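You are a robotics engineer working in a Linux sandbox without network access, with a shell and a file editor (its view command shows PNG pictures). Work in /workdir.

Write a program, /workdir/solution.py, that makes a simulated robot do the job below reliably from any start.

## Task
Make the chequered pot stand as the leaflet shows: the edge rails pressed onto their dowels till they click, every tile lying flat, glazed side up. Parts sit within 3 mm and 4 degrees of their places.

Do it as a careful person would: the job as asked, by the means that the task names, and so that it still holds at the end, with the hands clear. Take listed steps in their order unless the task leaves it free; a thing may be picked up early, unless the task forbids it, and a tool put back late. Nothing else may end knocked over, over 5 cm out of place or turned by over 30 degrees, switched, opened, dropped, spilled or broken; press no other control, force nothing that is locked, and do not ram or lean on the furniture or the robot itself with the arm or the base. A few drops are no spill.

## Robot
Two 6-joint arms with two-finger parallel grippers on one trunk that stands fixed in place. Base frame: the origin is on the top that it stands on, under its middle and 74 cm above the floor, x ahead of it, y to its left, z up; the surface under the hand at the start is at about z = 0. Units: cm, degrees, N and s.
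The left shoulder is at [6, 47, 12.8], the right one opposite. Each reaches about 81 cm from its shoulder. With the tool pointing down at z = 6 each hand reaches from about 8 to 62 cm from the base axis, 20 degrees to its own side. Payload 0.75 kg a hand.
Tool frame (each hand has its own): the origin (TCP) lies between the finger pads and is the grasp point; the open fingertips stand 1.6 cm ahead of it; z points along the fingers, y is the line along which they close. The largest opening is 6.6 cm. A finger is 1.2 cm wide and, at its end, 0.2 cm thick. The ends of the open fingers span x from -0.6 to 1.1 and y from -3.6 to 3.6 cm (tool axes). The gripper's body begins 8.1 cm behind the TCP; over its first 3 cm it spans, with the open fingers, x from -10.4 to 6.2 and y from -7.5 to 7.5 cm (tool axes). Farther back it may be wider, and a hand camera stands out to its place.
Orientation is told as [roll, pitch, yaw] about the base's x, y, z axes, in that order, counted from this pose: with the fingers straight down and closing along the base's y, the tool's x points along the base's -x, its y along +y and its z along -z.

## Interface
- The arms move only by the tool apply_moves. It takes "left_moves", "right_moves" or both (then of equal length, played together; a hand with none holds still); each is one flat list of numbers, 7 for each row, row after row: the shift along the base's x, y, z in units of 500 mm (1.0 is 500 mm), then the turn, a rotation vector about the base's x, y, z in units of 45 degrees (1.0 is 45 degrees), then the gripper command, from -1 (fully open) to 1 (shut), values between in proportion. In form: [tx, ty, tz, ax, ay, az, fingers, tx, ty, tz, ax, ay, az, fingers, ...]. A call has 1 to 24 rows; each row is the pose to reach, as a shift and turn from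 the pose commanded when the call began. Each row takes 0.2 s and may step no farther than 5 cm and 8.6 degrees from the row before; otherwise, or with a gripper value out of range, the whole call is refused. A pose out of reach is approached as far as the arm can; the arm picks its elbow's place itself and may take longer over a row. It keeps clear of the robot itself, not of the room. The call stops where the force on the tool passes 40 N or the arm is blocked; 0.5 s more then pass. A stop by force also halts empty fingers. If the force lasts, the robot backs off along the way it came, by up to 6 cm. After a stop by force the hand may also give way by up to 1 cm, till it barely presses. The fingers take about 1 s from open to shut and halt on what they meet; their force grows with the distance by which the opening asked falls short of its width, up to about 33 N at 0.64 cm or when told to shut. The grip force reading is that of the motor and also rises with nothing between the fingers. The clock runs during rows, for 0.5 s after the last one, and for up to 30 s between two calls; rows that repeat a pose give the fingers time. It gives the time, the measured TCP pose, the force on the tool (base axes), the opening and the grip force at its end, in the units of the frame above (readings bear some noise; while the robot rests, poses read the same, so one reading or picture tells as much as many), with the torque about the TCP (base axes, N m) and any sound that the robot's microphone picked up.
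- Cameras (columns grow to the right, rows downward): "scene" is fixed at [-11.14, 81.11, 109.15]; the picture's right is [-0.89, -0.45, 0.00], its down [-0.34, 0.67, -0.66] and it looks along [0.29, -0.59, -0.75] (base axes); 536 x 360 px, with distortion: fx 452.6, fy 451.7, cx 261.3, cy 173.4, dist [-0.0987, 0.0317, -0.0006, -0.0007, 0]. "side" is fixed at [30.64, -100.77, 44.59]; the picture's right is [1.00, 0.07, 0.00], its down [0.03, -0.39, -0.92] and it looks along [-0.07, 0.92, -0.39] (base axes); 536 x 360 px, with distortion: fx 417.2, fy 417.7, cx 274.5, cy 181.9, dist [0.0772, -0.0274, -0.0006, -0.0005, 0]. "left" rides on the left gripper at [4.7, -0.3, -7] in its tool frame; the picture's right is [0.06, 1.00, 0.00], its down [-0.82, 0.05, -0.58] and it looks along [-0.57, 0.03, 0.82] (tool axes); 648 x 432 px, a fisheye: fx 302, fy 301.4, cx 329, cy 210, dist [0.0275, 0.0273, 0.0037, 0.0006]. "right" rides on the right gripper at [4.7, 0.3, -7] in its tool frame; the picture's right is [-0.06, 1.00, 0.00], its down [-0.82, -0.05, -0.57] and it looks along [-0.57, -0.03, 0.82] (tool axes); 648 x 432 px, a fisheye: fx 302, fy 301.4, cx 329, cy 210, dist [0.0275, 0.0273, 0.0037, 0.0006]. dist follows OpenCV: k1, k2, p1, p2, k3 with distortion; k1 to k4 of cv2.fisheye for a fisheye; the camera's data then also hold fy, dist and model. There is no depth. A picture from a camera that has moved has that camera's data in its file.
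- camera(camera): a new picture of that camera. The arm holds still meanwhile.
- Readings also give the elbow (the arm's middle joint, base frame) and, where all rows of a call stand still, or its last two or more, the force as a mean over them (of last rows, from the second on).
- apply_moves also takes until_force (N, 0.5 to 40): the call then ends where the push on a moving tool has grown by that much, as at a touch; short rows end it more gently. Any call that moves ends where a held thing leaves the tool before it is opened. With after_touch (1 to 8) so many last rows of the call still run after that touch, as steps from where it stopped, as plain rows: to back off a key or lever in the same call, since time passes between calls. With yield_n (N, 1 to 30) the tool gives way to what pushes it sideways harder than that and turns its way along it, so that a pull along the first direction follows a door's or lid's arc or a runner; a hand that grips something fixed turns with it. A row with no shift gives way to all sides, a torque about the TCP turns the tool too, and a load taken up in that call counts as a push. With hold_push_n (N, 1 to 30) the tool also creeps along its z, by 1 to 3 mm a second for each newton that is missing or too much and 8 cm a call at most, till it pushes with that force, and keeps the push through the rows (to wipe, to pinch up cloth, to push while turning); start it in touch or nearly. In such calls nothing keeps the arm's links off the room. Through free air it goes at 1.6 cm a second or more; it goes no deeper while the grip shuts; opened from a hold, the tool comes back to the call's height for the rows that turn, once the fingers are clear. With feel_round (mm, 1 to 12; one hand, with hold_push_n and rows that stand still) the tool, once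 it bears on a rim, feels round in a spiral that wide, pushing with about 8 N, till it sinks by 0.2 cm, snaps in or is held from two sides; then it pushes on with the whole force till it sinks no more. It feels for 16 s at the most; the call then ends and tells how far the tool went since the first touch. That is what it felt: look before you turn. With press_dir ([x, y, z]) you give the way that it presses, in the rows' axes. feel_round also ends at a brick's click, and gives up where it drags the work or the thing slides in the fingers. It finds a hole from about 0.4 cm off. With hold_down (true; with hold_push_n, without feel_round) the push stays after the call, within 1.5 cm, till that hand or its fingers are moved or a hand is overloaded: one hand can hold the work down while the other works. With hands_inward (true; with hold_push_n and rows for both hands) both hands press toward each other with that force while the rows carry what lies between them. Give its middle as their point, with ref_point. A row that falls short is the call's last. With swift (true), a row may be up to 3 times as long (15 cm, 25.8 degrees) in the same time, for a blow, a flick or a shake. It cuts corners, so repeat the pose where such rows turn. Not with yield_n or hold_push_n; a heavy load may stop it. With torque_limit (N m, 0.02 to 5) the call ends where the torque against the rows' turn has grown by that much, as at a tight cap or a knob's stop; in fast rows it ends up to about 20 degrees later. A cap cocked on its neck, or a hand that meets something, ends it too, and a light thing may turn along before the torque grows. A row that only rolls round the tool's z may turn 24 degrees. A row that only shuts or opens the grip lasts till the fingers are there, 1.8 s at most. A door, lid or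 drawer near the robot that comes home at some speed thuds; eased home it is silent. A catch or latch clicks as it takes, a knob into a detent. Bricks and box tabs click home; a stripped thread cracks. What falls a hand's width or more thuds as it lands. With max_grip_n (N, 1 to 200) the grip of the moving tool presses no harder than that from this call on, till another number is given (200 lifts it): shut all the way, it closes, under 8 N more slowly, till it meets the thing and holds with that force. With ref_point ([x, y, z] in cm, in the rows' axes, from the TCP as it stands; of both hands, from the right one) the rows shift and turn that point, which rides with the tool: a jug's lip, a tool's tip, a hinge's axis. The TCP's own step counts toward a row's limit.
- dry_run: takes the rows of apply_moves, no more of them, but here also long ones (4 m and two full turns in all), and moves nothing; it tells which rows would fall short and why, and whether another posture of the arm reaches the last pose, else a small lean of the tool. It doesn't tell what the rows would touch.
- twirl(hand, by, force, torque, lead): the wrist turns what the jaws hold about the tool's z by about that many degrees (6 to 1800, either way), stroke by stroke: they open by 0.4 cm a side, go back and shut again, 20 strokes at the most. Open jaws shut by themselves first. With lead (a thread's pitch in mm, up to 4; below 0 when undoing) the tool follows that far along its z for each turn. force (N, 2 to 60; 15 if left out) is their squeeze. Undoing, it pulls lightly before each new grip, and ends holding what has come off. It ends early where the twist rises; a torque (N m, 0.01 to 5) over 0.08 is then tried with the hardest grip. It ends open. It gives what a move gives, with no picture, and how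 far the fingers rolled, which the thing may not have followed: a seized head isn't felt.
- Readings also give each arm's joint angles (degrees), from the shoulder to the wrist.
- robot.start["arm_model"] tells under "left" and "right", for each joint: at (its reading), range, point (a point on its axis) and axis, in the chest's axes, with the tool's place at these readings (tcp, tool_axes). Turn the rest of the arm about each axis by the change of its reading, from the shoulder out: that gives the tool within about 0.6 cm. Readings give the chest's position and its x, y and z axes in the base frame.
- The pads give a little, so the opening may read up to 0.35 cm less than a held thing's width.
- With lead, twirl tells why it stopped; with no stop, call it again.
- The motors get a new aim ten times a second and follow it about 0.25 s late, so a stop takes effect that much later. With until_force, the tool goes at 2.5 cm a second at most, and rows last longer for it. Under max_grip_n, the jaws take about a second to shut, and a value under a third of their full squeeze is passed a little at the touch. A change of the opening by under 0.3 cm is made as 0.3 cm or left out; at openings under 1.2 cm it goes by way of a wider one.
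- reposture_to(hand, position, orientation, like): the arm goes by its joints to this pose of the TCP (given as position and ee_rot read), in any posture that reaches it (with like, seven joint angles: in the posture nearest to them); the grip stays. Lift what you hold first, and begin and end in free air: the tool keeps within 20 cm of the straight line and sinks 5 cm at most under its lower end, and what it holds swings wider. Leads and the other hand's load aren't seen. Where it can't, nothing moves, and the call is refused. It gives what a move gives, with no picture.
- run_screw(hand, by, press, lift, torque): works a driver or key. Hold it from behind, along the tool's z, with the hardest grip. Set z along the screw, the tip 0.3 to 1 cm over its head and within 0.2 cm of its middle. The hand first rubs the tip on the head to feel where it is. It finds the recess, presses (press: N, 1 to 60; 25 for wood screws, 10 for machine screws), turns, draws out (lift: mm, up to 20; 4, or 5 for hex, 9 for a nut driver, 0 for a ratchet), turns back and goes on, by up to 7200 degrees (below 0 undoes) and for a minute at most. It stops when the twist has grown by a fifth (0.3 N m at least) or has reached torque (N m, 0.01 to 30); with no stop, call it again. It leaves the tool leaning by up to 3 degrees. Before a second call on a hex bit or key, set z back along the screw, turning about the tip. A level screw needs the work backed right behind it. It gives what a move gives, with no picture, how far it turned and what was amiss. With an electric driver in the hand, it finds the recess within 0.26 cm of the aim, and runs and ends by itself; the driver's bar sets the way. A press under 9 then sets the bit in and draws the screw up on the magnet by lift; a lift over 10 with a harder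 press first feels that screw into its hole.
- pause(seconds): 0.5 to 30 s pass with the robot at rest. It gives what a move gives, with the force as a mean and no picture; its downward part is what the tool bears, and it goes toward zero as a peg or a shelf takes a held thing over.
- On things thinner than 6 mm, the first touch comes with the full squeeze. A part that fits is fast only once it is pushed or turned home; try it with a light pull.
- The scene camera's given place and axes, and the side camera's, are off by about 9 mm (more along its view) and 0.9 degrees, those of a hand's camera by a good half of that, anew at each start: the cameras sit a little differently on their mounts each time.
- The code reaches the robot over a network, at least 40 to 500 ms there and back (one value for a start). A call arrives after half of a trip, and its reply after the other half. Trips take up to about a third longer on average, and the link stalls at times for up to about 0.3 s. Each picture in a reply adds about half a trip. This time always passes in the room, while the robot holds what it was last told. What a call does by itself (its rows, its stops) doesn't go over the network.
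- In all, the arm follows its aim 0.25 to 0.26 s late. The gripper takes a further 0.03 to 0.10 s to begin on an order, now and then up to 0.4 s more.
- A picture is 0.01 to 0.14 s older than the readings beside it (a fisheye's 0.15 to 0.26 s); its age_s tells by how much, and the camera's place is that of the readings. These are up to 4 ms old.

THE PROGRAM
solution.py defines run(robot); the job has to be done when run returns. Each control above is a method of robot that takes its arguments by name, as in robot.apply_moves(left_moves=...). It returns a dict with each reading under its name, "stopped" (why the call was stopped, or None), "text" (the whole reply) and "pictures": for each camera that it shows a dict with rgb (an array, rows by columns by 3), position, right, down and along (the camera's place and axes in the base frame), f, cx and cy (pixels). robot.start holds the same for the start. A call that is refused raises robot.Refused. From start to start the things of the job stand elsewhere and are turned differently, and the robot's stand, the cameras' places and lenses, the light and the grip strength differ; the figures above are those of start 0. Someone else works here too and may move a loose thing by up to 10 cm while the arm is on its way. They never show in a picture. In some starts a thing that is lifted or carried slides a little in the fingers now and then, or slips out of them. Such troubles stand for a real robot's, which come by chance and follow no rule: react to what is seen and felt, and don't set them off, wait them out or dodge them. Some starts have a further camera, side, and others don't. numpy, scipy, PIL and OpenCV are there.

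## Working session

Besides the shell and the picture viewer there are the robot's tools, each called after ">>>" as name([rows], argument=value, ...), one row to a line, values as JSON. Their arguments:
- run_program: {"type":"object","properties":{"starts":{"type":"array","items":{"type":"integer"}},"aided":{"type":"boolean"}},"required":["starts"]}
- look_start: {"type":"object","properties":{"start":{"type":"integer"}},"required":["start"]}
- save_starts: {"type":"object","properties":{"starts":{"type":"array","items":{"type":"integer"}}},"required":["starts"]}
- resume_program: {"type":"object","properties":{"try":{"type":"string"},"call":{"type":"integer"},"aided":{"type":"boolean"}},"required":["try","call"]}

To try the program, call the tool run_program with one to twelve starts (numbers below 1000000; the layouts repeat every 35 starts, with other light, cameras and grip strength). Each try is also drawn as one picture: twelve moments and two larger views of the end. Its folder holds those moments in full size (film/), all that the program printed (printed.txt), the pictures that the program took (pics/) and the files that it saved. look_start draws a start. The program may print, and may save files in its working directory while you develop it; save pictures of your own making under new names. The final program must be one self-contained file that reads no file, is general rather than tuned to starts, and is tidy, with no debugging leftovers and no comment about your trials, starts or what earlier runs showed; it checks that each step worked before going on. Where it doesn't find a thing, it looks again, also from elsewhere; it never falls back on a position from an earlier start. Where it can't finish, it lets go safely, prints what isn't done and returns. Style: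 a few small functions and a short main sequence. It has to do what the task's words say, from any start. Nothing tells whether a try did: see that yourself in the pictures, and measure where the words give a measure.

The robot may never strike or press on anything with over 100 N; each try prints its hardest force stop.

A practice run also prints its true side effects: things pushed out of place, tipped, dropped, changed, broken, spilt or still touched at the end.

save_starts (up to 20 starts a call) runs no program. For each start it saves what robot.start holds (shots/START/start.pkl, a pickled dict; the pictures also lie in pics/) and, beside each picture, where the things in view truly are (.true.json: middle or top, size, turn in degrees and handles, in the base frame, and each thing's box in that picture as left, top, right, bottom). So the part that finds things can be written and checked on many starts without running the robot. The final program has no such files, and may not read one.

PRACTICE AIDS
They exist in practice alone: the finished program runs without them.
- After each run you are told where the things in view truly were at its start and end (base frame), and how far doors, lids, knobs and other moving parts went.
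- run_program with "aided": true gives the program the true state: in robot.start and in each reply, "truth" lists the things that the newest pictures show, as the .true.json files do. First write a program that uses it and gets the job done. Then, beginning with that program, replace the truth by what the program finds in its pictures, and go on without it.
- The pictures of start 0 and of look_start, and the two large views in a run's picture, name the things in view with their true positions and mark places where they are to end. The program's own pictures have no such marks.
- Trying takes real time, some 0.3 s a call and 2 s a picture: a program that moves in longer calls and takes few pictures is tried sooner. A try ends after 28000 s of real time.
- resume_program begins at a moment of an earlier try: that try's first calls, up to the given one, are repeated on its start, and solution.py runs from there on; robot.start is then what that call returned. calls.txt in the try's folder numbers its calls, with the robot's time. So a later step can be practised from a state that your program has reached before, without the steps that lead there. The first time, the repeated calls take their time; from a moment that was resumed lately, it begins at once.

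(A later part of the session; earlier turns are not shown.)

>>> run_program(starts=[7,16,33,9,10,18,20,21,22,23,25,26], aided=true)

```text
start 7: the program ran to its end; ended at 1026 s after 563 calls; force stops 0; side effects: none; picture: runs/026_start7/film.png
truly, at the start (base frame, cm): blue tile middle [18.5, 33.7, 1.7], turned 137.0 degrees; green tile middle [34.8, 42.5, 1.8], turned -34.0 degrees; blue tile middle [16.3, -13.1, 1.2], turned 109.0 degrees; green tile middle [15.0, -22.5, 0.6], turned 6.0 degrees; blue tile middle [32.5, 33.5, 1.8], turned -87.0 degrees; green tile middle [32.5, -35.5, 1.8], turned -89.0 degrees; blue tile middle [35.2, -26.6, 1.8], turned 77.0 degrees; green tile middle [25.0, 43.5, 1.8], turned -155.0 degrees; blue tile middle [32.5, 25.5, 1.8], turned -91.0 degrees; green tile middle [32.5, -19.5, 1.8], turned -92.0 degrees; blue tile middle [20.6, -40.5, 1.7], turned -108.0 degrees; green tile middle [20.9, 15.7, 1.8], turned -125.0 degrees; long edge rail middle [41.5, 32.8, 1.8], turned -90.0 degrees; long edge rail middle [47.0, 32.8, 1.8], turned -90.0 degrees; short edge rail middle [41.5, -27.0, 1.8], turned 0.0 degrees; short edge rail middle [47.0, -27.0, 1.8], turned 0.0 degrees
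truly, at the end (base frame, cm): blue tile middle [31.7, 13.5, 3.4], turned 179.0 degrees; green tile middle [36.9, 13.4, 3.4], turned -91.0 degrees; blue tile middle [31.7, 3.0, 3.4], turned -1.0 degrees; green tile middle [31.5, -2.1, 3.4], turned -1.0 degrees; blue tile middle [36.9, 8.2, 3.4], turned -91.0 degrees; green tile middle [36.8, 2.9, 3.4], turned -1.0 degrees; blue tile middle [42.1, 2.9, 3.4], turned -1.0 degrees; green tile middle [42.1, 8.1, 3.4], turned 89.0 degrees; blue tile middle [42.2, 13.4, 3.4], turned -91.0 degrees; green tile middle [41.9, -2.3, 3.4], turned -91.0 degrees; blue tile middle [36.7, -2.3, 3.4], turned 89.0 degrees; green tile middle [31.7, 8.2, 3.4], turned -91.0 degrees; long edge rail middle [45.8, 5.5, 3.4], turned -91.0 degrees; long edge rail middle [28.0, 5.7, 3.4], turned -91.0 degrees; short edge rail middle [37.0, 17.1, 3.4], turned 89.0 degrees; short edge rail middle [36.7, -5.9, 3.4], turned 89.0 degrees

start 16: the program ran to its end; ended at 931 s after 509 calls; force stops 0; side effects: none; picture: runs/026_start16/film.png
truly, at the start (base frame, cm): blue tile middle [14.4, 24.4, 0.6], turned -112.0 degrees; green tile middle [33.1, 35.5, 1.8], turned -150.0 degrees; blue tile middle [17.4, -32.3, 1.4], turned 75.0 degrees; green tile middle [17.0, -13.2, 1.2], turned -91.0 degrees; blue tile middle [31.2, 26.1, 1.8], turned 136.0 degrees; green tile middle [32.2, -47.0, 1.8], turned -14.0 degrees; blue tile middle [32.5, -37.5, 1.8], turned -87.0 degrees; green tile middle [19.4, 10.6, 1.8], turned -71.0 degrees; blue tile middle [35.9, 17.3, 1.8], turned -116.0 degrees; green tile middle [32.5, -29.5, 1.8], turned -92.0 degrees; blue tile middle [17.7, -22.4, 1.4], turned -10.0 degrees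; green tile middle [18.3, 2.3, 1.6], turned 93.0 degrees; long edge rail middle [41.5, 22.8, 1.8], turned -90.0 degrees; long edge rail middle [47.0, 22.8, 1.8], turned -90.0 degrees; short edge rail middle [41.5, -37.0, 1.8], turned 0.0 degrees; short edge rail middle [47.0, -37.0, 1.8], turned 0.0 degrees
truly, at the end (base frame, cm): blue tile middle [42.1, 3.1, 3.4], turned -180.0 degrees; green tile middle [31.7, -2.1, 3.4], turned -180.0 degrees; blue tile middle [42.1, -7.3, 3.4], turned -90.0 degrees; green tile middle [42.1, -12.5, 3.4], turned 180.0 degrees; blue tile middle [31.7, 3.1, 3.4], turned 90.0 degrees; green tile middle [31.7, -12.6, 3.4], turned 0.0 degrees; blue tile middle [36.9, -12.6, 3.4], turned -90.0 degrees; green tile middle [36.9, 3.1, 3.4], turned -89.0 degrees; blue tile middle [36.9, -2.2, 3.4], turned -180.0 degrees; green tile middle [42.1, -2.1, 3.4], turned 0.0 degrees; blue tile middle [31.7, -7.4, 3.4], turned 0.0 degrees; green tile middle [36.9, -7.4, 3.4], turned 90.0 degrees; long edge rail middle [28.0, -4.8, 3.4], turned -90.0 degrees; long edge rail middle [45.8, -4.7, 3.4], turned -90.0 degrees; short edge rail middle [36.9, -16.2, 3.4], turned 90.0 degrees; short edge rail middle [36.8, 6.8, 3.4], turned -90.0 degrees

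start 33: the program ran to its end; ended at 894 s after 503 calls; force stops 0; side effects: none; picture: runs/026_start33/film.png
truly, at the start (base frame, cm): blue tile middle [14.5, 30.6, 0.6], turned -122.0 degrees; green tile middle [34.0, 49.8, 1.8], turned 99.0 degrees; blue tile middle [5.8, -12.7, 0.6], turned 134.0 degrees; green tile middle [30.3, -34.2, 1.8], turned 24.0 degrees; blue tile middle [52.1, 34.1, 1.4], turned -88.0 degrees; green tile middle [52.4, -29.9, 1.4], turned -87.0 degrees; blue tile middle [42.1, -34.6, 1.8], turned -66.0 degrees; green tile middle [18.0, 17.4, 1.5], turned 133.0 degrees; blue tile middle [32.5, 30.5, 1.8], turned -91.0 degrees; green tile middle [32.5, -14.5, 1.8], turned -92.0 degrees; blue tile middle [12.0, -23.7, 0.6], turned -141.0 degrees; green tile middle [24.1, 52.5, 1.4], turned 149.0 degrees; long edge rail middle [41.5, 37.8, 1.8], turned -90.0 degrees; long edge rail middle [47.0, 37.8, 1.8], turned -90.0 degrees; short edge rail middle [41.5, -22.0, 1.8], turned 0.0 degrees; short edge rail middle [47.0, -22.0, 1.8], turned 0.0 degrees
truly, at the end (base frame, cm): blue tile middle [31.7, 17.8, 3.4], turned -90.0 degrees; green tile middle [31.6, 12.6, 3.4], turned 90.0 degrees; blue tile middle [36.8, 2.2, 3.4], turned 90.0 degrees; green tile middle [36.8, 7.4, 3.4], turned -90.0 degrees; blue tile middle [36.9, 12.5, 3.4], turned -90.0 degrees; green tile middle [31.5, 2.3, 3.4], turned -90.0 degrees; blue tile middle [42.0, 7.3, 3.4], turned -90.0 degrees; green tile middle [36.9, 17.8, 3.4], turned 180.0 degrees; blue tile middle [42.0, 17.8, 3.4], turned -90.0 degrees; green tile middle [42.0, 2.2, 3.4], turned -90.0 degrees; blue tile middle [31.6, 7.4, 3.4], turned 90.0 degrees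; green tile middle [42.0, 12.6, 3.4], turned 90.0 degrees; long edge rail middle [27.9, 10.1, 3.4], turned -90.0 degrees; long edge rail middle [45.7, 9.9, 3.4], turned -90.0 degrees; short edge rail middle [36.7, -1.5, 3.4], turned 90.0 degrees; short edge rail middle [36.9, 21.5, 3.4], turned -90.0 degrees

start 9: the program ran to its end; ended at 908 s after 491 calls; force stops 0; side effects: none; picture: runs/026_start9/film.png
truly, at the start (base frame, cm): blue tile middle [16.2, 19.6, 1.2], turned -36.0 degrees; green tile middle [35.4, 35.7, 1.8], turned -8.0 degrees; blue tile middle [21.3, -10.3, 1.8], turned 73.0 degrees; green tile middle [21.2, -21.0, 1.8], turned -74.0 degrees; blue tile middle [34.5, 23.8, 1.8], turned -16.0 degrees; green tile middle [32.5, -41.0, 1.8], turned 177.0 degrees; blue tile middle [42.1, -50.4, 1.7], turned 9.0 degrees; green tile middle [16.5, 9.8, 1.3], turned 66.0 degrees; blue tile middle [32.5, 15.5, 1.8], turned -91.0 degrees; green tile middle [32.5, -29.5, 1.8], turned -92.0 degrees; blue tile middle [25.2, -34.2, 1.8], turned 30.0 degrees; green tile middle [17.3, 32.3, 1.3], turned 177.0 degrees; long edge rail middle [41.5, 22.8, 1.8], turned -90.0 degrees; long edge rail middle [47.0, 22.8, 1.8], turned -90.0 degrees; short edge rail middle [41.5, -37.0, 1.8], turned 0.0 degrees; short edge rail middle [47.0, -37.0, 1.8], turned 0.0 degrees
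truly, at the end (base frame, cm): blue tile middle [31.6, 2.9, 3.4], turned 0.0 degrees; green tile middle [36.8, 2.9, 3.4], turned -90.0 degrees; blue tile middle [36.9, -12.7, 3.4], turned 90.0 degrees; green tile middle [31.7, -12.7, 3.4], turned -89.0 degrees; blue tile middle [42.0, 2.9, 3.4], turned -90.0 degrees; green tile middle [42.1, -12.6, 3.4], turned -179.0 degrees; blue tile middle [31.7, -7.5, 3.4], turned 90.0 degrees; green tile middle [31.6, -2.3, 3.4], turned -180.0 degrees; blue tile middle [36.8, -2.3, 3.4], turned -89.0 degrees; green tile middle [36.9, -7.5, 3.4], turned -90.0 degrees; blue tile middle [42.1, -7.4, 3.4], turned 90.0 degrees; green tile middle [42.0, -2.2, 3.4], turned -90.0 degrees; long edge rail middle [45.8, -4.8, 3.4], turned 90.0 degrees; long edge rail middle [28.0, -4.9, 3.4], turned -90.0 degrees; short edge rail middle [36.8, 6.6, 3.4], turned 90.0 degrees; short edge rail middle [37.0, -16.4, 3.4], turned 90.0 degrees

start 10: the program ran to its end; ended at 1063 s after 520 calls; force stops 0; side effects: none; picture: runs/026_start10/film.png
truly, at the start (base frame, cm): blue tile middle [17.5, 19.4, 1.4], turned -81.0 degrees; green tile middle [33.0, 34.4, 1.8], turned 81.0 degrees; blue tile middle [24.0, -38.7, 1.8], turned 176.0 degrees; green tile middle [17.0, -5.8, 1.3], turned 29.0 degrees; blue tile middle [35.9, 24.6, 1.8], turned -92.0 degrees; green tile middle [34.9, -49.3, 1.8], turned 28.0 degrees; blue tile middle [32.5, -37.5, 1.8], turned -87.0 degrees; green tile middle [16.6, 12.1, 1.2], turned -91.0 degrees; blue tile middle [31.2, 18.1, 1.8], turned 95.0 degrees; green tile middle [36.8, -26.9, 1.8], turned 95.0 degrees; blue tile middle [21.9, -25.3, 1.8], turned -80.0 degrees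; green tile middle [3.2, 22.8, 0.6], turned -161.0 degrees; long edge rail middle [41.5, 22.8, 1.8], turned -90.0 degrees; long edge rail middle [47.0, 22.8, 1.8], turned -90.0 degrees; short edge rail middle [41.5, -37.0, 1.8], turned 0.0 degrees; short edge rail middle [47.0, -37.0, 1.8], turned 0.0 degrees
truly, at the end (base frame, cm): blue tile middle [17.5, 19.4, 1.4], turned -81.0 degrees; green tile middle [33.0, 34.4, 1.8], turned 81.0 degrees; blue tile middle [24.0, -38.7, 1.8], turned 176.0 degrees; green tile middle [17.0, -5.8, 1.3], turned 29.0 degrees; blue tile middle [35.9, 24.6, 1.8], turned -92.0 degrees; green tile middle [34.9, -49.3, 1.8], turned 28.0 degrees; blue tile middle [32.5, -37.5, 1.8], turned -87.0 degrees; green tile middle [16.6, 12.1, 1.2], turned -91.0 degrees; blue tile middle [31.2, 18.1, 1.8], turned 95.0 degrees; green tile middle [36.8, -26.9, 1.8], turned 95.0 degrees; blue tile middle [21.9, -25.3, 1.8], turned -80.0 degrees; green tile middle [3.2, 22.8, 0.6], turned -161.0 degrees; long edge rail middle [45.8, -5.0, 3.4], turned -90.0 degrees; long edge rail middle [28.0, -5.0, 3.4], turned -90.0 degrees; short edge rail middle [39.5, -25.9, 3.2], turned 2.0 degrees; short edge rail middle [36.9, -16.5, 3.4], turned 90.0 degrees

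start 18: the program ran to its end; ended at 1137 s after 578 calls; force stops 0; side effects: none; picture: runs/026_start18/film.png
truly, at the start (base frame, cm): blue tile middle [19.1, 19.0, 1.8], turned 119.0 degrees; green tile middle [32.5, 41.5, 1.8], turned -86.0 degrees; blue tile middle [18.0, -28.7, 1.5], turned -134.0 degrees; green tile middle [19.1, -11.8, 1.8], turned 128.0 degrees; blue tile middle [31.4, 34.5, 1.8], turned 102.0 degrees; green tile middle [37.6, -39.0, 1.8], turned -178.0 degrees; blue tile middle [36.6, -28.6, 1.8], turned -79.0 degrees; green tile middle [20.7, 27.2, 1.8], turned 175.0 degrees; blue tile middle [32.5, 25.5, 1.8], turned -91.0 degrees; green tile middle [35.0, -17.7, 1.8], turned 18.0 degrees; blue tile middle [28.1, -30.1, 1.8], turned 104.0 degrees; green tile middle [22.9, 46.5, 1.6], turned -110.0 degrees; long edge rail middle [41.5, 32.8, 1.8], turned -90.0 degrees; long edge rail middle [47.0, 32.8, 1.8], turned -90.0 degrees; short edge rail middle [41.5, -27.0, 1.8], turned 0.0 degrees; short edge rail middle [47.0, -27.0, 1.8], turned 0.0 degrees
truly, at the end (base frame, cm): blue tile middle [41.9, 13.2, 3.4], turned -180.0 degrees; green tile middle [36.7, 13.1, 3.4], turned -90.0 degrees; blue tile middle [41.9, 2.7, 3.4], turned 90.0 degrees; green tile middle [42.0, -2.5, 3.4], turned -180.0 degrees; blue tile middle [36.8, 7.9, 3.4], turned 91.0 degrees; green tile middle [31.6, -2.6, 3.4], turned -90.0 degrees; blue tile middle [31.6, 2.7, 3.4], turned 0.0 degrees; green tile middle [41.9, 7.9, 3.4], turned 91.0 degrees; blue tile middle [31.5, 13.0, 3.4], turned -90.0 degrees; green tile middle [36.8, 2.7, 3.4], turned 90.0 degrees; blue tile middle [36.8, -2.6, 3.4], turned -180.0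 degrees; green tile middle [31.5, 7.9, 3.4], turned -180.0 degrees; long edge rail middle [45.7, 5.3, 3.4], turned -90.0 degrees; long edge rail middle [27.9, 5.2, 3.4], turned -90.0 degrees; short edge rail middle [36.7, 16.8, 3.4], turned 90.0 degrees; short edge rail middle [36.9, -6.2, 3.4], turned 90.0 degrees

start 20: the program ran to its end; ended at 1000 s after 538 calls; force stops 0; side effects: none; picture: runs/026_start20/film.png
truly, at the start (base frame, cm): blue tile middle [17.5, 14.4, 1.4], turned 128.0 degrees; green tile middle [32.5, 41.5, 1.8], turned -86.0 degrees; blue tile middle [7.1, -31.8, 0.6], turned 169.0 degrees; green tile middle [16.7, -17.4, 1.3], turned -48.0 degrees; blue tile middle [36.0, 33.2, 1.8], turned 75.0 degrees; green tile middle [33.0, -26.8, 1.8], turned -33.0 degrees; blue tile middle [43.2, -39.9, 1.8], turned -176.0 degrees; green tile middle [23.1, 37.9, 1.8], turned 149.0 degrees; blue tile middle [32.5, 25.5, 1.8], turned -91.0 degrees; green tile middle [33.5, -18.0, 1.8], turned -122.0 degrees; blue tile middle [19.9, -25.3, 1.8], turned 76.0 degrees; green tile middle [17.1, 29.0, 1.3], turned -10.0 degrees; long edge rail middle [41.5, 32.8, 1.8], turned -90.0 degrees; long edge rail middle [47.0, 32.8, 1.8], turned -90.0 degrees; short edge rail middle [41.5, -27.0, 1.8], turned 0.0 degrees; short edge rail middle [47.0, -27.0, 1.8], turned 0.0 degrees
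truly, at the end (base frame, cm): blue tile middle [36.8, 8.1, 3.4], turned -180.0 degrees; green tile middle [36.7, 13.4, 3.4], turned -90.0 degrees; blue tile middle [42.1, 2.9, 3.4], turned 0.0 degrees; green tile middle [36.8, 2.9, 3.4], turned -180.0 degrees; blue tile middle [42.0, 13.4, 3.4], turned 90.0 degrees; green tile middle [42.1, -2.2, 3.4], turned 0.0 degrees; blue tile middle [36.9, -2.2, 3.4], turned -90.0 degrees; green tile middle [42.0, 8.2, 3.4], turned 1.0 degrees; blue tile middle [31.6, 13.4, 3.4], turned -90.0 degrees; green tile middle [31.7, -2.3, 3.4], turned -89.0 degrees; blue tile middle [31.6, 2.9, 3.4], turned 90.0 degrees; green tile middle [31.6, 8.1, 3.4], turned 0.0 degrees; long edge rail middle [45.7, 5.6, 3.4], turned -90.0 degrees; long edge rail middle [27.9, 5.5, 3.4], turned -90.0 degrees; short edge rail middle [36.7, 17.1, 3.4], turned 90.0 degrees; short edge rail middle [36.9, -5.9, 3.4], turned 90.0 degrees

start 21: the program ran to its end; ended at 1068 s after 587 calls; force stops 0; side effects: none; picture: runs/026_start21/film.png
truly, at the start (base frame, cm): blue tile middle [12.1, 24.6, 0.6], turned -106.0 degrees; green tile middle [31.8, 45.0, 1.8], turned 76.0 degrees; blue tile middle [18.6, -4.9, 1.7], turned -21.0 degrees; green tile middle [24.3, -17.0, 1.8], turned 129.0 degrees; blue tile middle [32.5, 33.5, 1.8], turned -87.0 degrees; green tile middle [36.6, -35.0, 1.8], turned 174.0 degrees; blue tile middle [32.5, -27.5, 1.8], turned -87.0 degrees; green tile middle [14.7, 16.6, 0.6], turned -131.0 degrees; blue tile middle [32.5, 25.5, 1.8], turned -91.0 degrees; green tile middle [32.5, -19.5, 1.8], turned -92.0 degrees; blue tile middle [27.3, -40.8, 1.5], turned 74.0 degrees;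 green tile middle [23.4, 44.8, 1.8], turned -37.0 degrees; long edge rail middle [41.5, 32.8, 1.8], turned -90.0 degrees; long edge rail middle [47.0, 32.8, 1.8], turned -90.0 degrees; short edge rail middle [41.5, -27.0, 1.8], turned 0.0 degrees; short edge rail middle [47.0, -27.0, 1.8], turned 0.0 degrees
truly, at the end (base frame, cm): blue tile middle [42.0, 12.7, 3.4], turned -89.0 degrees; green tile middle [31.6, 7.4, 3.4], turned 1.0 degrees; blue tile middle [42.1, 2.4, 3.4], turned 1.0 degrees; green tile middle [36.8, 2.2, 3.4], turned -179.0 degrees; blue tile middle [36.8, 7.5, 3.4], turned -89.0 degrees; green tile middle [31.7, -3.0, 3.4], turned -179.0 degrees; blue tile middle [31.6, 2.2, 3.4], turned 1.0 degrees; green tile middle [42.0, 7.5, 3.4], turned -179.0 degrees; blue tile middle [31.6, 12.6, 3.4], turned -89.0 degrees; green tile middle [42.1, -2.9, 3.4], turned -89.0 degrees; blue tile middle [37.0, -3.0, 3.4], turned -179.0 degrees; green tile middle [36.7, 12.7, 3.4], turned -90.0 degrees; long edge rail middle [45.7, 5.0, 3.4], turned -89.0 degrees; long edge rail middle [27.9, 4.8, 3.4], turned -89.0 degrees; short edge rail middle [36.7, 16.4, 3.4], turned 91.0 degrees; short edge rail middle [37.0, -6.6, 3.4], turned 91.0 degrees

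start 22: the program ran to its end; ended at 1154 s after 571 calls; force stops 0; side effects: none; picture: runs/026_start22/film.png
truly, at the start (base frame, cm): blue tile middle [20.5, 34.5, 1.8], turned -105.0 degrees; green tile middle [34.0, 47.2, 1.5], turned 51.0 degrees; blue tile middle [19.1, -8.0, 1.8], turned -138.0 degrees; green tile middle [18.2, -22.9, 1.5], turned 71.0 degrees; blue tile middle [31.3, 38.8, 1.8], turned 40.0 degrees; green tile middle [41.1, -41.1, 1.5], turned -160.0 degrees; blue tile middle [32.4, -33.9, 1.8], turned 179.0 degrees; green tile middle [18.0, 5.8, 1.5], turned 163.0 degrees; blue tile middle [52.4, 28.6, 1.4], turned 4.0 degrees; green tile middle [32.5, -19.5, 1.8], turned -92.0 degrees; blue tile middle [20.5, -31.7, 1.8], turned -1.0 degrees; green tile middle [17.1, 20.6, 1.3], turned 109.0 degrees; long edge rail middle [41.5, 32.8, 1.8], turned -90.0 degrees; long edge rail middle [47.0, 32.8, 1.8], turned -90.0 degrees; short edge rail middle [41.5, -27.0, 1.8], turned 0.0 degrees; short edge rail middle [47.0, -27.0, 1.8], turned 0.0 degrees
truly, at the end (base frame, cm): blue tile middle [41.8, 13.0, 3.4], turned -89.0 degrees; green tile middle [36.6, 12.9, 3.4], turned 1.0 degrees; blue tile middle [41.9, 2.6, 3.4], turned -89.0 degrees; green tile middle [31.6, -2.8, 3.4], turned 91.0 degrees; blue tile middle [36.6, 7.8, 3.4], turned 1.0 degrees; green tile middle [42.0, -2.6, 3.4], turned -89.0 degrees; blue tile middle [36.9, -2.7, 3.4], turned -89.0 degrees; green tile middle [41.8, 7.8, 3.4], turned -89.0 degrees; blue tile middle [31.3, 12.8, 3.4], turned 91.0 degrees; green tile middle [36.7, 2.5, 3.4], turned 1.0 degrees; blue tile middle [31.5, 2.5, 3.4], turned 91.0 degrees; green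 tile middle [31.4, 7.6, 3.4], turned -179.0 degrees; long edge rail middle [45.6, 5.3, 3.4], turned -89.0 degrees; long edge rail middle [27.8, 5.0, 3.4], turned -89.0 degrees; short edge rail middle [36.5, 16.6, 3.4], turned 91.0 degrees; short edge rail middle [36.9, -6.4, 3.4], turned 91.0 degrees

start 23: the program ran to its end; ended at 973 s after 539 calls; force stops 0; side effects: none; picture: runs/026_start23/film.png
truly, at the start (base frame, cm): blue tile middle [21.1, 12.6, 1.8], turned -162.0 degrees; green tile middle [32.3, 39.1, 1.8], turned 7.0 degrees; blue tile middle [17.7, -3.6, 1.4], turned 177.0 degrees; green tile middle [21.9, -34.8, 1.8], turned 1.0 degrees; blue tile middle [34.4, 27.5, 1.8], turned -23.0 degrees; green tile middle [41.9, -45.7, 1.5], turned 89.0 degrees; blue tile middle [32.6, -37.8, 1.8], turned 90.0 degrees; green tile middle [12.8, 24.3, 0.6], turned 21.0 degrees; blue tile middle [32.5, 20.5, 1.8], turned -91.0 degrees; green tile middle [34.7, -21.9, 1.8], turned -106.0 degrees; blue tile middle [8.1, -11.3, 0.6], turned -42.0 degrees; green tile middle [23.9, 26.6, 1.8], turned 154.0 degrees; long edge rail middle [41.5, 27.8, 1.8], turned -90.0 degrees; long edge rail middle [47.0, 27.8, 1.8], turned -90.0 degrees; short edge rail middle [41.5, -32.0, 1.8], turned 0.0 degrees; short edge rail middle [47.0, -32.0, 1.8], turned 0.0 degrees
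truly, at the end (base frame, cm): blue tile middle [31.5, 8.1, 3.4], turned -178.0 degrees; green tile middle [36.6, 8.1, 3.4], turned 1.0 degrees; blue tile middle [37.1, -7.5, 3.4], turned -178.0 degrees; green tile middle [31.9, -7.6, 3.4], turned 2.0 degrees; blue tile middle [41.8, 8.3, 3.4], turned -88.0 degrees; green tile middle [42.3, -7.3, 3.4], turned -88.0 degrees; blue tile middle [42.1, -2.2, 3.4], turned 2.0 degrees; green tile middle [31.6, 2.8, 3.4], turned 2.0 degrees; blue tile middle [36.8, 2.9, 3.4], turned -179.0 degrees; green tile middle [36.9, -2.3, 3.4], turned -88.0 degrees; blue tile middle [31.7, -2.4, 3.4], turned -88.0 degrees; green tile middle [42.0, 3.1, 3.4], turned 91.0 degrees; long edge rail middle [45.8, 0.6, 3.4], turned -88.0 degrees; long edge rail middle [28.0, 0.1, 3.4], turned -88.0 degrees; short edge rail middle [37.2, -11.1, 3.4], turned 92.0 degrees; short edge rail middle [36.6, 11.8, 3.4], turned 92.0 degrees

start 25: the program ran to its end; ended at 1149 s after 588 calls; force stops 0; side effects: none; picture: runs/026_start25/film.png
truly, at the start (base frame, cm): blue tile middle [21.0, 39.9, 1.8], turned 79.0 degrees; green tile middle [32.9, 47.6, 1.4], turned 140.0 degrees; blue tile middle [10.2, -5.2, 0.6], turned 154.0 degrees; green tile middle [19.4, -24.2, 1.8], turned -108.0 degrees; blue tile middle [34.8, 37.7, 1.8], turned 166.0 degrees; green tile middle [43.6, -39.6, 1.8], turned 150.0 degrees; blue tile middle [32.5, -27.5, 1.8], turned -87.0 degrees; green tile middle [21.0, 8.7, 1.8], turned 103.0 degrees; blue tile middle [32.5, 25.5, 1.8], turned -91.0 degrees; green tile middle [32.5, -19.5, 1.8], turned -92.0 degrees; blue tile middle [3.9, -27.1, 0.6], turned 71.0 degrees;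 green tile middle [12.5, 20.4, 0.6], turned -146.0 degrees; long edge rail middle [41.5, 32.8, 1.8], turned -90.0 degrees; long edge rail middle [47.0, 32.8, 1.8], turned -90.0 degrees; short edge rail middle [41.5, -27.0, 1.8], turned 0.0 degrees; short edge rail middle [47.0, -27.0, 1.8], turned 0.0 degrees
truly, at the end (base frame, cm): blue tile middle [36.9, 7.9, 3.4], turned 90.0 degrees; green tile middle [42.0, 7.9, 3.4], turned 0.0 degrees; blue tile middle [36.9, -2.6, 3.4], turned 90.0 degrees; green tile middle [31.7, -2.6, 3.4], turned -90.0 degrees; blue tile middle [42.0, 13.1, 3.4], turned -180.0 degrees; green tile middle [36.8, 2.7, 3.4], turned -90.0 degrees; blue tile middle [42.0, 2.6, 3.4], turned -180.0 degrees; green tile middle [31.6, 7.8, 3.4], turned 90.0 degrees; blue tile middle [31.5, 13.0, 3.4], turned -90.0 degrees; green tile middle [42.1, -2.5, 3.4], turned -90.0 degrees; blue tile middle [31.6, 2.7, 3.4], turned 90.0 degrees; green tile middle [36.8, 13.0, 3.4], turned -90.0 degrees; long edge rail middle [27.9, 5.2, 3.4], turned -90.0 degrees; long edge rail middle [45.7, 5.3, 3.4], turned -90.0 degrees; short edge rail middle [36.9, -6.3, 3.4], turned 90.0 degrees; short edge rail middle [36.8, 16.7, 3.4], turned 90.0 degrees

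start 26: the program ran to its end; ended at 1118 s after 554 calls; force stops 0; side effects: none; picture: runs/026_start26/film.png
truly, at the start (base frame, cm): blue tile middle [16.5, 14.6, 0.6], turned -179.0 degrees; green tile middle [36.3, 35.6, 1.8], turned -173.0 degrees; blue tile middle [18.8, -3.2, 1.8], turned 143.0 degrees; green tile middle [28.6, -48.4, 1.8], turned -123.0 degrees; blue tile middle [32.5, 23.5, 1.8], turned -88.0 degrees; green tile middle [38.7, -51.2, 1.5], turned 39.0 degrees; blue tile middle [32.5, -37.5, 1.8], turned -87.0 degrees; green tile middle [14.3, 31.9, 0.6], turned 96.0 degrees; blue tile middle [32.5, 15.5, 1.8], turned -91.0 degrees; green tile middle [31.6, -27.4, 1.8], turned -22.0 degrees; blue tile middle [18.8, -28.3, 1.8], turned 139.0 degrees; green tile middle [25.3, 36.3, 1.7], turned 65.0 degrees; long edge rail middle [41.5, 22.8, 1.8], turned -90.0 degrees; long edge rail middle [47.0, 22.8, 1.8], turned -90.0 degrees; short edge rail middle [41.5, -37.0, 1.8], turned 0.0 degrees; short edge rail middle [47.0, -37.0, 1.8], turned 0.0 degrees
truly, at the end (base frame, cm): blue tile middle [31.6, 2.9, 3.4], turned 180.0 degrees; green tile middle [36.8, 2.8, 3.4], turned 90.0 degrees; blue tile middle [31.6, -7.6, 3.4], turned 90.0 degrees; green tile middle [36.8, -7.5, 3.4], turned -90.0 degrees; blue tile middle [42.1, 2.8, 3.4], turned 180.0 degrees; green tile middle [31.7, -12.7, 3.4], turned 90.0 degrees; blue tile middle [42.0, -7.5, 3.4], turned 0.0 degrees; green tile middle [42.0, -2.4, 3.4], turned -90.0 degrees; blue tile middle [36.8, -2.4, 3.4], turned -90.0 degrees; green tile middle [42.0, -12.7, 3.4], turned 0.0 degrees; blue tile middle [36.8, -12.8, 3.4], turned 90.0 degrees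; green tile middle [31.6, -2.3, 3.4], turned -90.0 degrees; long edge rail middle [45.8, -5.0, 3.4], turned -90.0 degrees; long edge rail middle [28.0, -4.9, 3.4], turned -90.0 degrees; short edge rail middle [36.8, -16.5, 3.4], turned 90.0 degrees; short edge rail middle [36.9, 6.5, 3.4], turned -90.0 degrees
```

```bash
cd /workdir; grep -v calib runs/026_start10/out.txt | cut -c1-220 | tail -62; for d in runs/026_*; do echo == $d; grep -E 'PRINT|NUDGED|TURN|sink False|Trace|pop' $d/out.txt | cut -c1-130; done | grep -v 'All rails'
```

```text
[393 799.3]  look_round left [14  4  0] {'blue': 6, 'green': 6, 'clay': 0, 'long': 0, 'short': 0}
[395 804.7]  look_round left [26 16 90] {'blue': 6, 'green': 6, 'clay': 0, 'long': 0, 'short': 0}
[397 808.2]  look_round left [30 28 90] {'blue': 6, 'green': 6, 'clay': 0, 'long': 0, 'short': 0}
[399 811.2]  look_round left [42 24 90] {'blue': 6, 'green': 6, 'clay': 0, 'long': 0, 'short': 0}
[401 814.3]  look_round left [46 16 90] {'blue': 6, 'green': 6, 'clay': 0, 'long': 0, 'short': 0}
[404 824.4]  look_round right [14 -4  0] {'blue': 6, 'green': 6, 'clay': 0, 'long': 0, 'short': 0}
[406 830.1]  look_round right [ 26 -16  90] {'blue': 6, 'green': 6, 'clay': 0, 'long': 0, 'short': 0}
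[408 833.6]  look_round right [ 30 -28  90] {'blue': 6, 'green': 6, 'clay': 0, 'long': 0, 'short': 0}
[410 836.8]  look_round right [ 42 -24  90] {'blue': 6, 'green': 6, 'clay': 0, 'long': 0, 'short': 0}
[412 839.9]  look_round right [ 46 -16  90] {'blue': 6, 'green': 6, 'clay': 0, 'long': 0, 'short': 0}
[412 839.9] PRINT Setback: no short rail is to be found.
[418 849.7]  look_round right [ 47. -16.  45.] {'blue': 6, 'green': 6, 'clay': 0, 'long': 0, 'short': 0}
[420 853.9]  look_round right [38 -2 90] {'blue': 6, 'green': 6, 'clay': 0, 'long': 0, 'short': 0}
[422 858.3]  look_round right [ 38 -20  45] {'blue': 6, 'green': 6, 'clay': 0, 'long': 0, 'short': 0}
[424 862.1]  look_round right [ 42 -36  45] {'blue': 6, 'green': 6, 'clay': 0, 'long': 0, 'short': 0}
[426 866.2]  look_round right [ 26 -42   0] {'blue': 6, 'green': 6, 'clay': 0, 'long': 0, 'short': 0}
[428 870.1]  look_round right [ 18 -26  45] {'blue': 6, 'green': 6, 'clay': 0, 'long': 0, 'short': 0}
[430 873.8]  look_round right [ 16 -10  45] {'blue': 6, 'green': 6, 'clay': 0, 'long': 0, 'short': 0}
[433 883.7]  look_round left [38  2 90] {'blue': 6, 'green': 6, 'clay': 0, 'long': 0, 'short': 0}
[435 887.9]  look_round left [38 20 45] {'blue': 6, 'green': 6, 'clay': 0, 'long': 0, 'short': 0}
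[437 891.4]  look_round left [42 36 45] {'blue': 6, 'green': 6, 'clay': 0, 'long': 0, 'short': 0}
[439 895.3]  look_round left [26 42  0] {'blue': 6, 'green': 6, 'clay': 0, 'long': 0, 'short': 0}
[441 899.4]  look_round left [18 26 45] {'blue': 6, 'green': 6, 'clay': 0, 'long': 0, 'short': 0}
[443 902.9]  look_round left [16 10 45] {'blue': 6, 'green': 6, 'clay': 0, 'long': 0, 'short': 0}
[445 906.9]  look_round left [14  4  0] {'blue': 6, 'green': 6, 'clay': 0, 'long': 0, 'short': 0}
[447 912.3]  look_round left [26 16 90] {'blue': 6, 'green': 6, 'clay': 0, 'long': 0, 'short': 0}
[449 915.9]  look_round left [30 28 90] {'blue': 6, 'green': 6, 'clay': 0, 'long': 0, 'short': 0}
[451 918.9]  look_round left [42 24 90] {'blue': 6, 'green': 6, 'clay': 0, 'long': 0, 'short': 0}
[453 922.0]  look_round left [46 16 90] {'blue': 6, 'green': 6, 'clay': 0, 'long': 0, 'short': 0}
[456 932.2]  look_round right [14 -4  0] {'blue': 6, 'green': 6, 'clay': 0, 'long': 0, 'short': 0}
[458 937.7]  look_round right [ 26 -16  90] {'blue': 6, 'green': 6, 'clay': 0, 'long': 0, 'short': 0}
[460 941.3]  look_round right [ 30 -28  90] {'blue': 6, 'green': 6, 'clay': 0, 'long': 0, 'short': 0}
[462 944.5]  look_round right [ 42 -24  90] {'blue': 6, 'green': 6, 'clay': 0, 'long': 0, 'short': 0}
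[464 947.6]  look_round right [ 46 -16  90] {'blue': 6, 'green': 6, 'clay': 0, 'long': 0, 'short': 0}
[464 947.6] PRINT Setback: no short rail is to be found.
[470 957.2]  look_round right [ 47. -16.  45.] {'blue': 6, 'green': 6, 'clay': 0, 'long': 0, 'short': 0}
[472 961.3]  look_round right [38 -2 90] {'blue': 6, 'green': 6, 'clay': 0, 'long': 0, 'short': 0}
[474 965.7]  look_round right [ 38 -20  45] {'blue': 6, 'green': 6, 'clay': 0, 'long': 0, 'short': 0}
[476 969.5]  look_round right [ 42 -36  45] {'blue': 6, 'green': 6, 'clay': 0, 'long': 0, 'short': 0}
[478 973.4]  look_round right [ 26 -42   0] {'blue': 6, 'green': 6, 'clay': 0, 'long': 0, 'short': 0}
[480 977.4]  look_round right [ 18 -26  45] {'blue': 6, 'green': 6, 'clay': 0, 'long': 0, 'short': 0}
[482 981.0]  look_round right [ 16 -10  45] {'blue': 6, 'green': 6, 'clay': 0, 'long': 0, 'short': 0}
[485 990.7]  look_round left [38  2 90] {'blue': 6, 'green': 6, 'clay': 0, 'long': 0, 'short': 0}
[487 994.8]  look_round left [38 20 45] {'blue': 6, 'green': 6, 'clay': 0, 'long': 0, 'short': 0}
[489 998.4]  look_round left [42 36 45] {'blue': 6, 'green': 6, 'clay': 0, 'long': 0, 'short': 0}
[491 1002.3]  look_round left [26 42  0] {'blue': 6, 'green': 6, 'clay': 0, 'long': 0, 'short': 0}
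[493 1006.3]  look_round left [18 26 45] {'blue': 6, 'green': 6, 'clay': 0, 'long': 0, 'short': 0}
[495 1009.8]  look_round left [16 10 45] {'blue': 6, 'green': 6, 'clay': 0, 'long': 0, 'short': 0}
[497 1014.1]  look_round left [14  4  0] {'blue': 6, 'green': 6, 'clay': 0, 'long': 0, 'short': 0}
[499 1019.5]  look_round left [26 16 90] {'blue': 6, 'green': 6, 'clay': 0, 'long': 0, 'short': 0}
[501 1023.0]  look_round left [30 28 90] {'blue': 6, 'green': 6, 'clay': 0, 'long': 0, 'short': 0}
[503 1026.0]  look_round left [42 24 90] {'blue': 6, 'green': 6, 'clay': 0, 'long': 0, 'short': 0}
[505 1029.1]  look_round left [46 16 90] {'blue': 6, 'green': 6, 'clay': 0, 'long': 0, 'short': 0}
[508 1039.3]  look_round right [14 -4  0] {'blue': 6, 'green': 6, 'clay': 0, 'long': 0, 'short': 0}
[510 1044.7]  look_round right [ 26 -16  90] {'blue': 6, 'green': 6, 'clay': 0, 'long': 0, 'short': 0}
[512 1048.2]  look_round right [ 30 -28  90] {'blue': 6, 'green': 6, 'clay': 0, 'long': 0, 'short': 0}
[514 1051.5]  look_round right [ 42 -24  90] {'blue': 6, 'green': 6, 'clay': 0, 'long': 0, 'short': 0}
[516 1054.6]  look_round right [ 46 -16  90] {'blue': 6, 'green': 6, 'clay': 0, 'long': 0, 'short': 0}
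[516 1054.6] PRINT Setback: no short rail is to be found.
[516 1054.6] PRINT Giving up: the work doesn't get on.
[519 1063.1] PRINT Not done: 6 x blue tile not fitted, 6 x green tile not fitted, 1 x short rail not fitted.
[519 1063.1] END cpu 126
== runs/026_start10
[152 296.4] PRINT Setback: stopped in row 10 (right hand): the held thing left the tool; the commanded pose is now the measured on
[204 408.7] PRINT Setback: no short rail is to be found.
[256 517.2] PRINT Setback: no short rail is to be found.
[308 625.7] PRINT Setback: no short rail is to be found.
[360 732.8] PRINT Setback: no short rail is to be found.
[412 839.9] PRINT Setback: no short rail is to be found.
[464 947.6] PRINT Setback: no short rail is to be found.
[516 1054.6] PRINT Setback: no short rail is to be found.
[516 1054.6] PRINT Giving up: the work doesn't get on.
[519 1063.1] PRINT Not done: 6 x blue tile not fitted, 6 x green tile not fitted, 1 x short rail not fitted.
== runs/026_start16
== runs/026_start18
[54 123.8] PRINT Setback: stopped in row 5 (left hand): the held thing left the tool; the commanded pose is now the measured one.
[297 590.1] PRINT Setback: stopped in row 13 (right hand): the held thing left the tool; the commanded pose is now the measured on
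[518 1028.2] PRINT Setback: stopped in row 10 (left hand): the held thing left the tool; the commanded pose is now the measured on
== runs/026_start20
[328 617.8] PRINT Setback: stopped in row 9 (right hand): the held thing left the tool; the commanded pose is now the measured one
[334 633.0] PRINT Setback: the blue tile isn't where it was.
== runs/026_start21
[307 542.5] PRINT Setback: stopped in row 12 (right hand): the held thing left the tool; the commanded pose is now the measured on
[428 778.5] PRINT Setback: stopped in row 5 (left hand): the held thing left the tool; the commanded pose is now the measured one.
== runs/026_start22
[90 192.3] PRINT Setback: the long rail isn't where it was.
[361 738.4] PRINT Setback: row 1 steps farther than a row can; nothing moved.
== runs/026_start23
[44 95.1] PRINT Setback: the long rail isn't where it was.
[336 613.5] PRINT Setback: stopped in row 5 (right hand): the held thing left the tool; the commanded pose is now the measured one
== runs/026_start25
[52 120.0] PRINT Setback: stopped in row 5 (left hand): the held thing left the tool; the commanded pose is now the measured one.
[138 286.7] PRINT Setback: stopped in row 5 (right hand): the held thing left the tool; the commanded pose is now the measured one
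[239 484.1] PRINT Setback: the blue tile isn't where it was.
== runs/026_start26
[311 627.7] PRINT Setback: the blue tile isn't where it was.
[442 890.8] PRINT Setback: stopped in row 5 (left hand): the held thing left the tool; the commanded pose is now the measured one.
== runs/026_start33
== runs/026_start7
[338 621.4] PRINT Setback: stopped in row 5 (right hand): the held thing left the tool; the commanded pose is now the measured one
[479 880.6] PRINT Setback: stopped in row 1 (left hand): the held thing left the tool; the commanded pose is now the measured one.
== runs/026_start9
[2 13.4] PRINT Setback: stopped in row 24 (left hand): the arm was blocked; the commanded pose is now the measured one.
```

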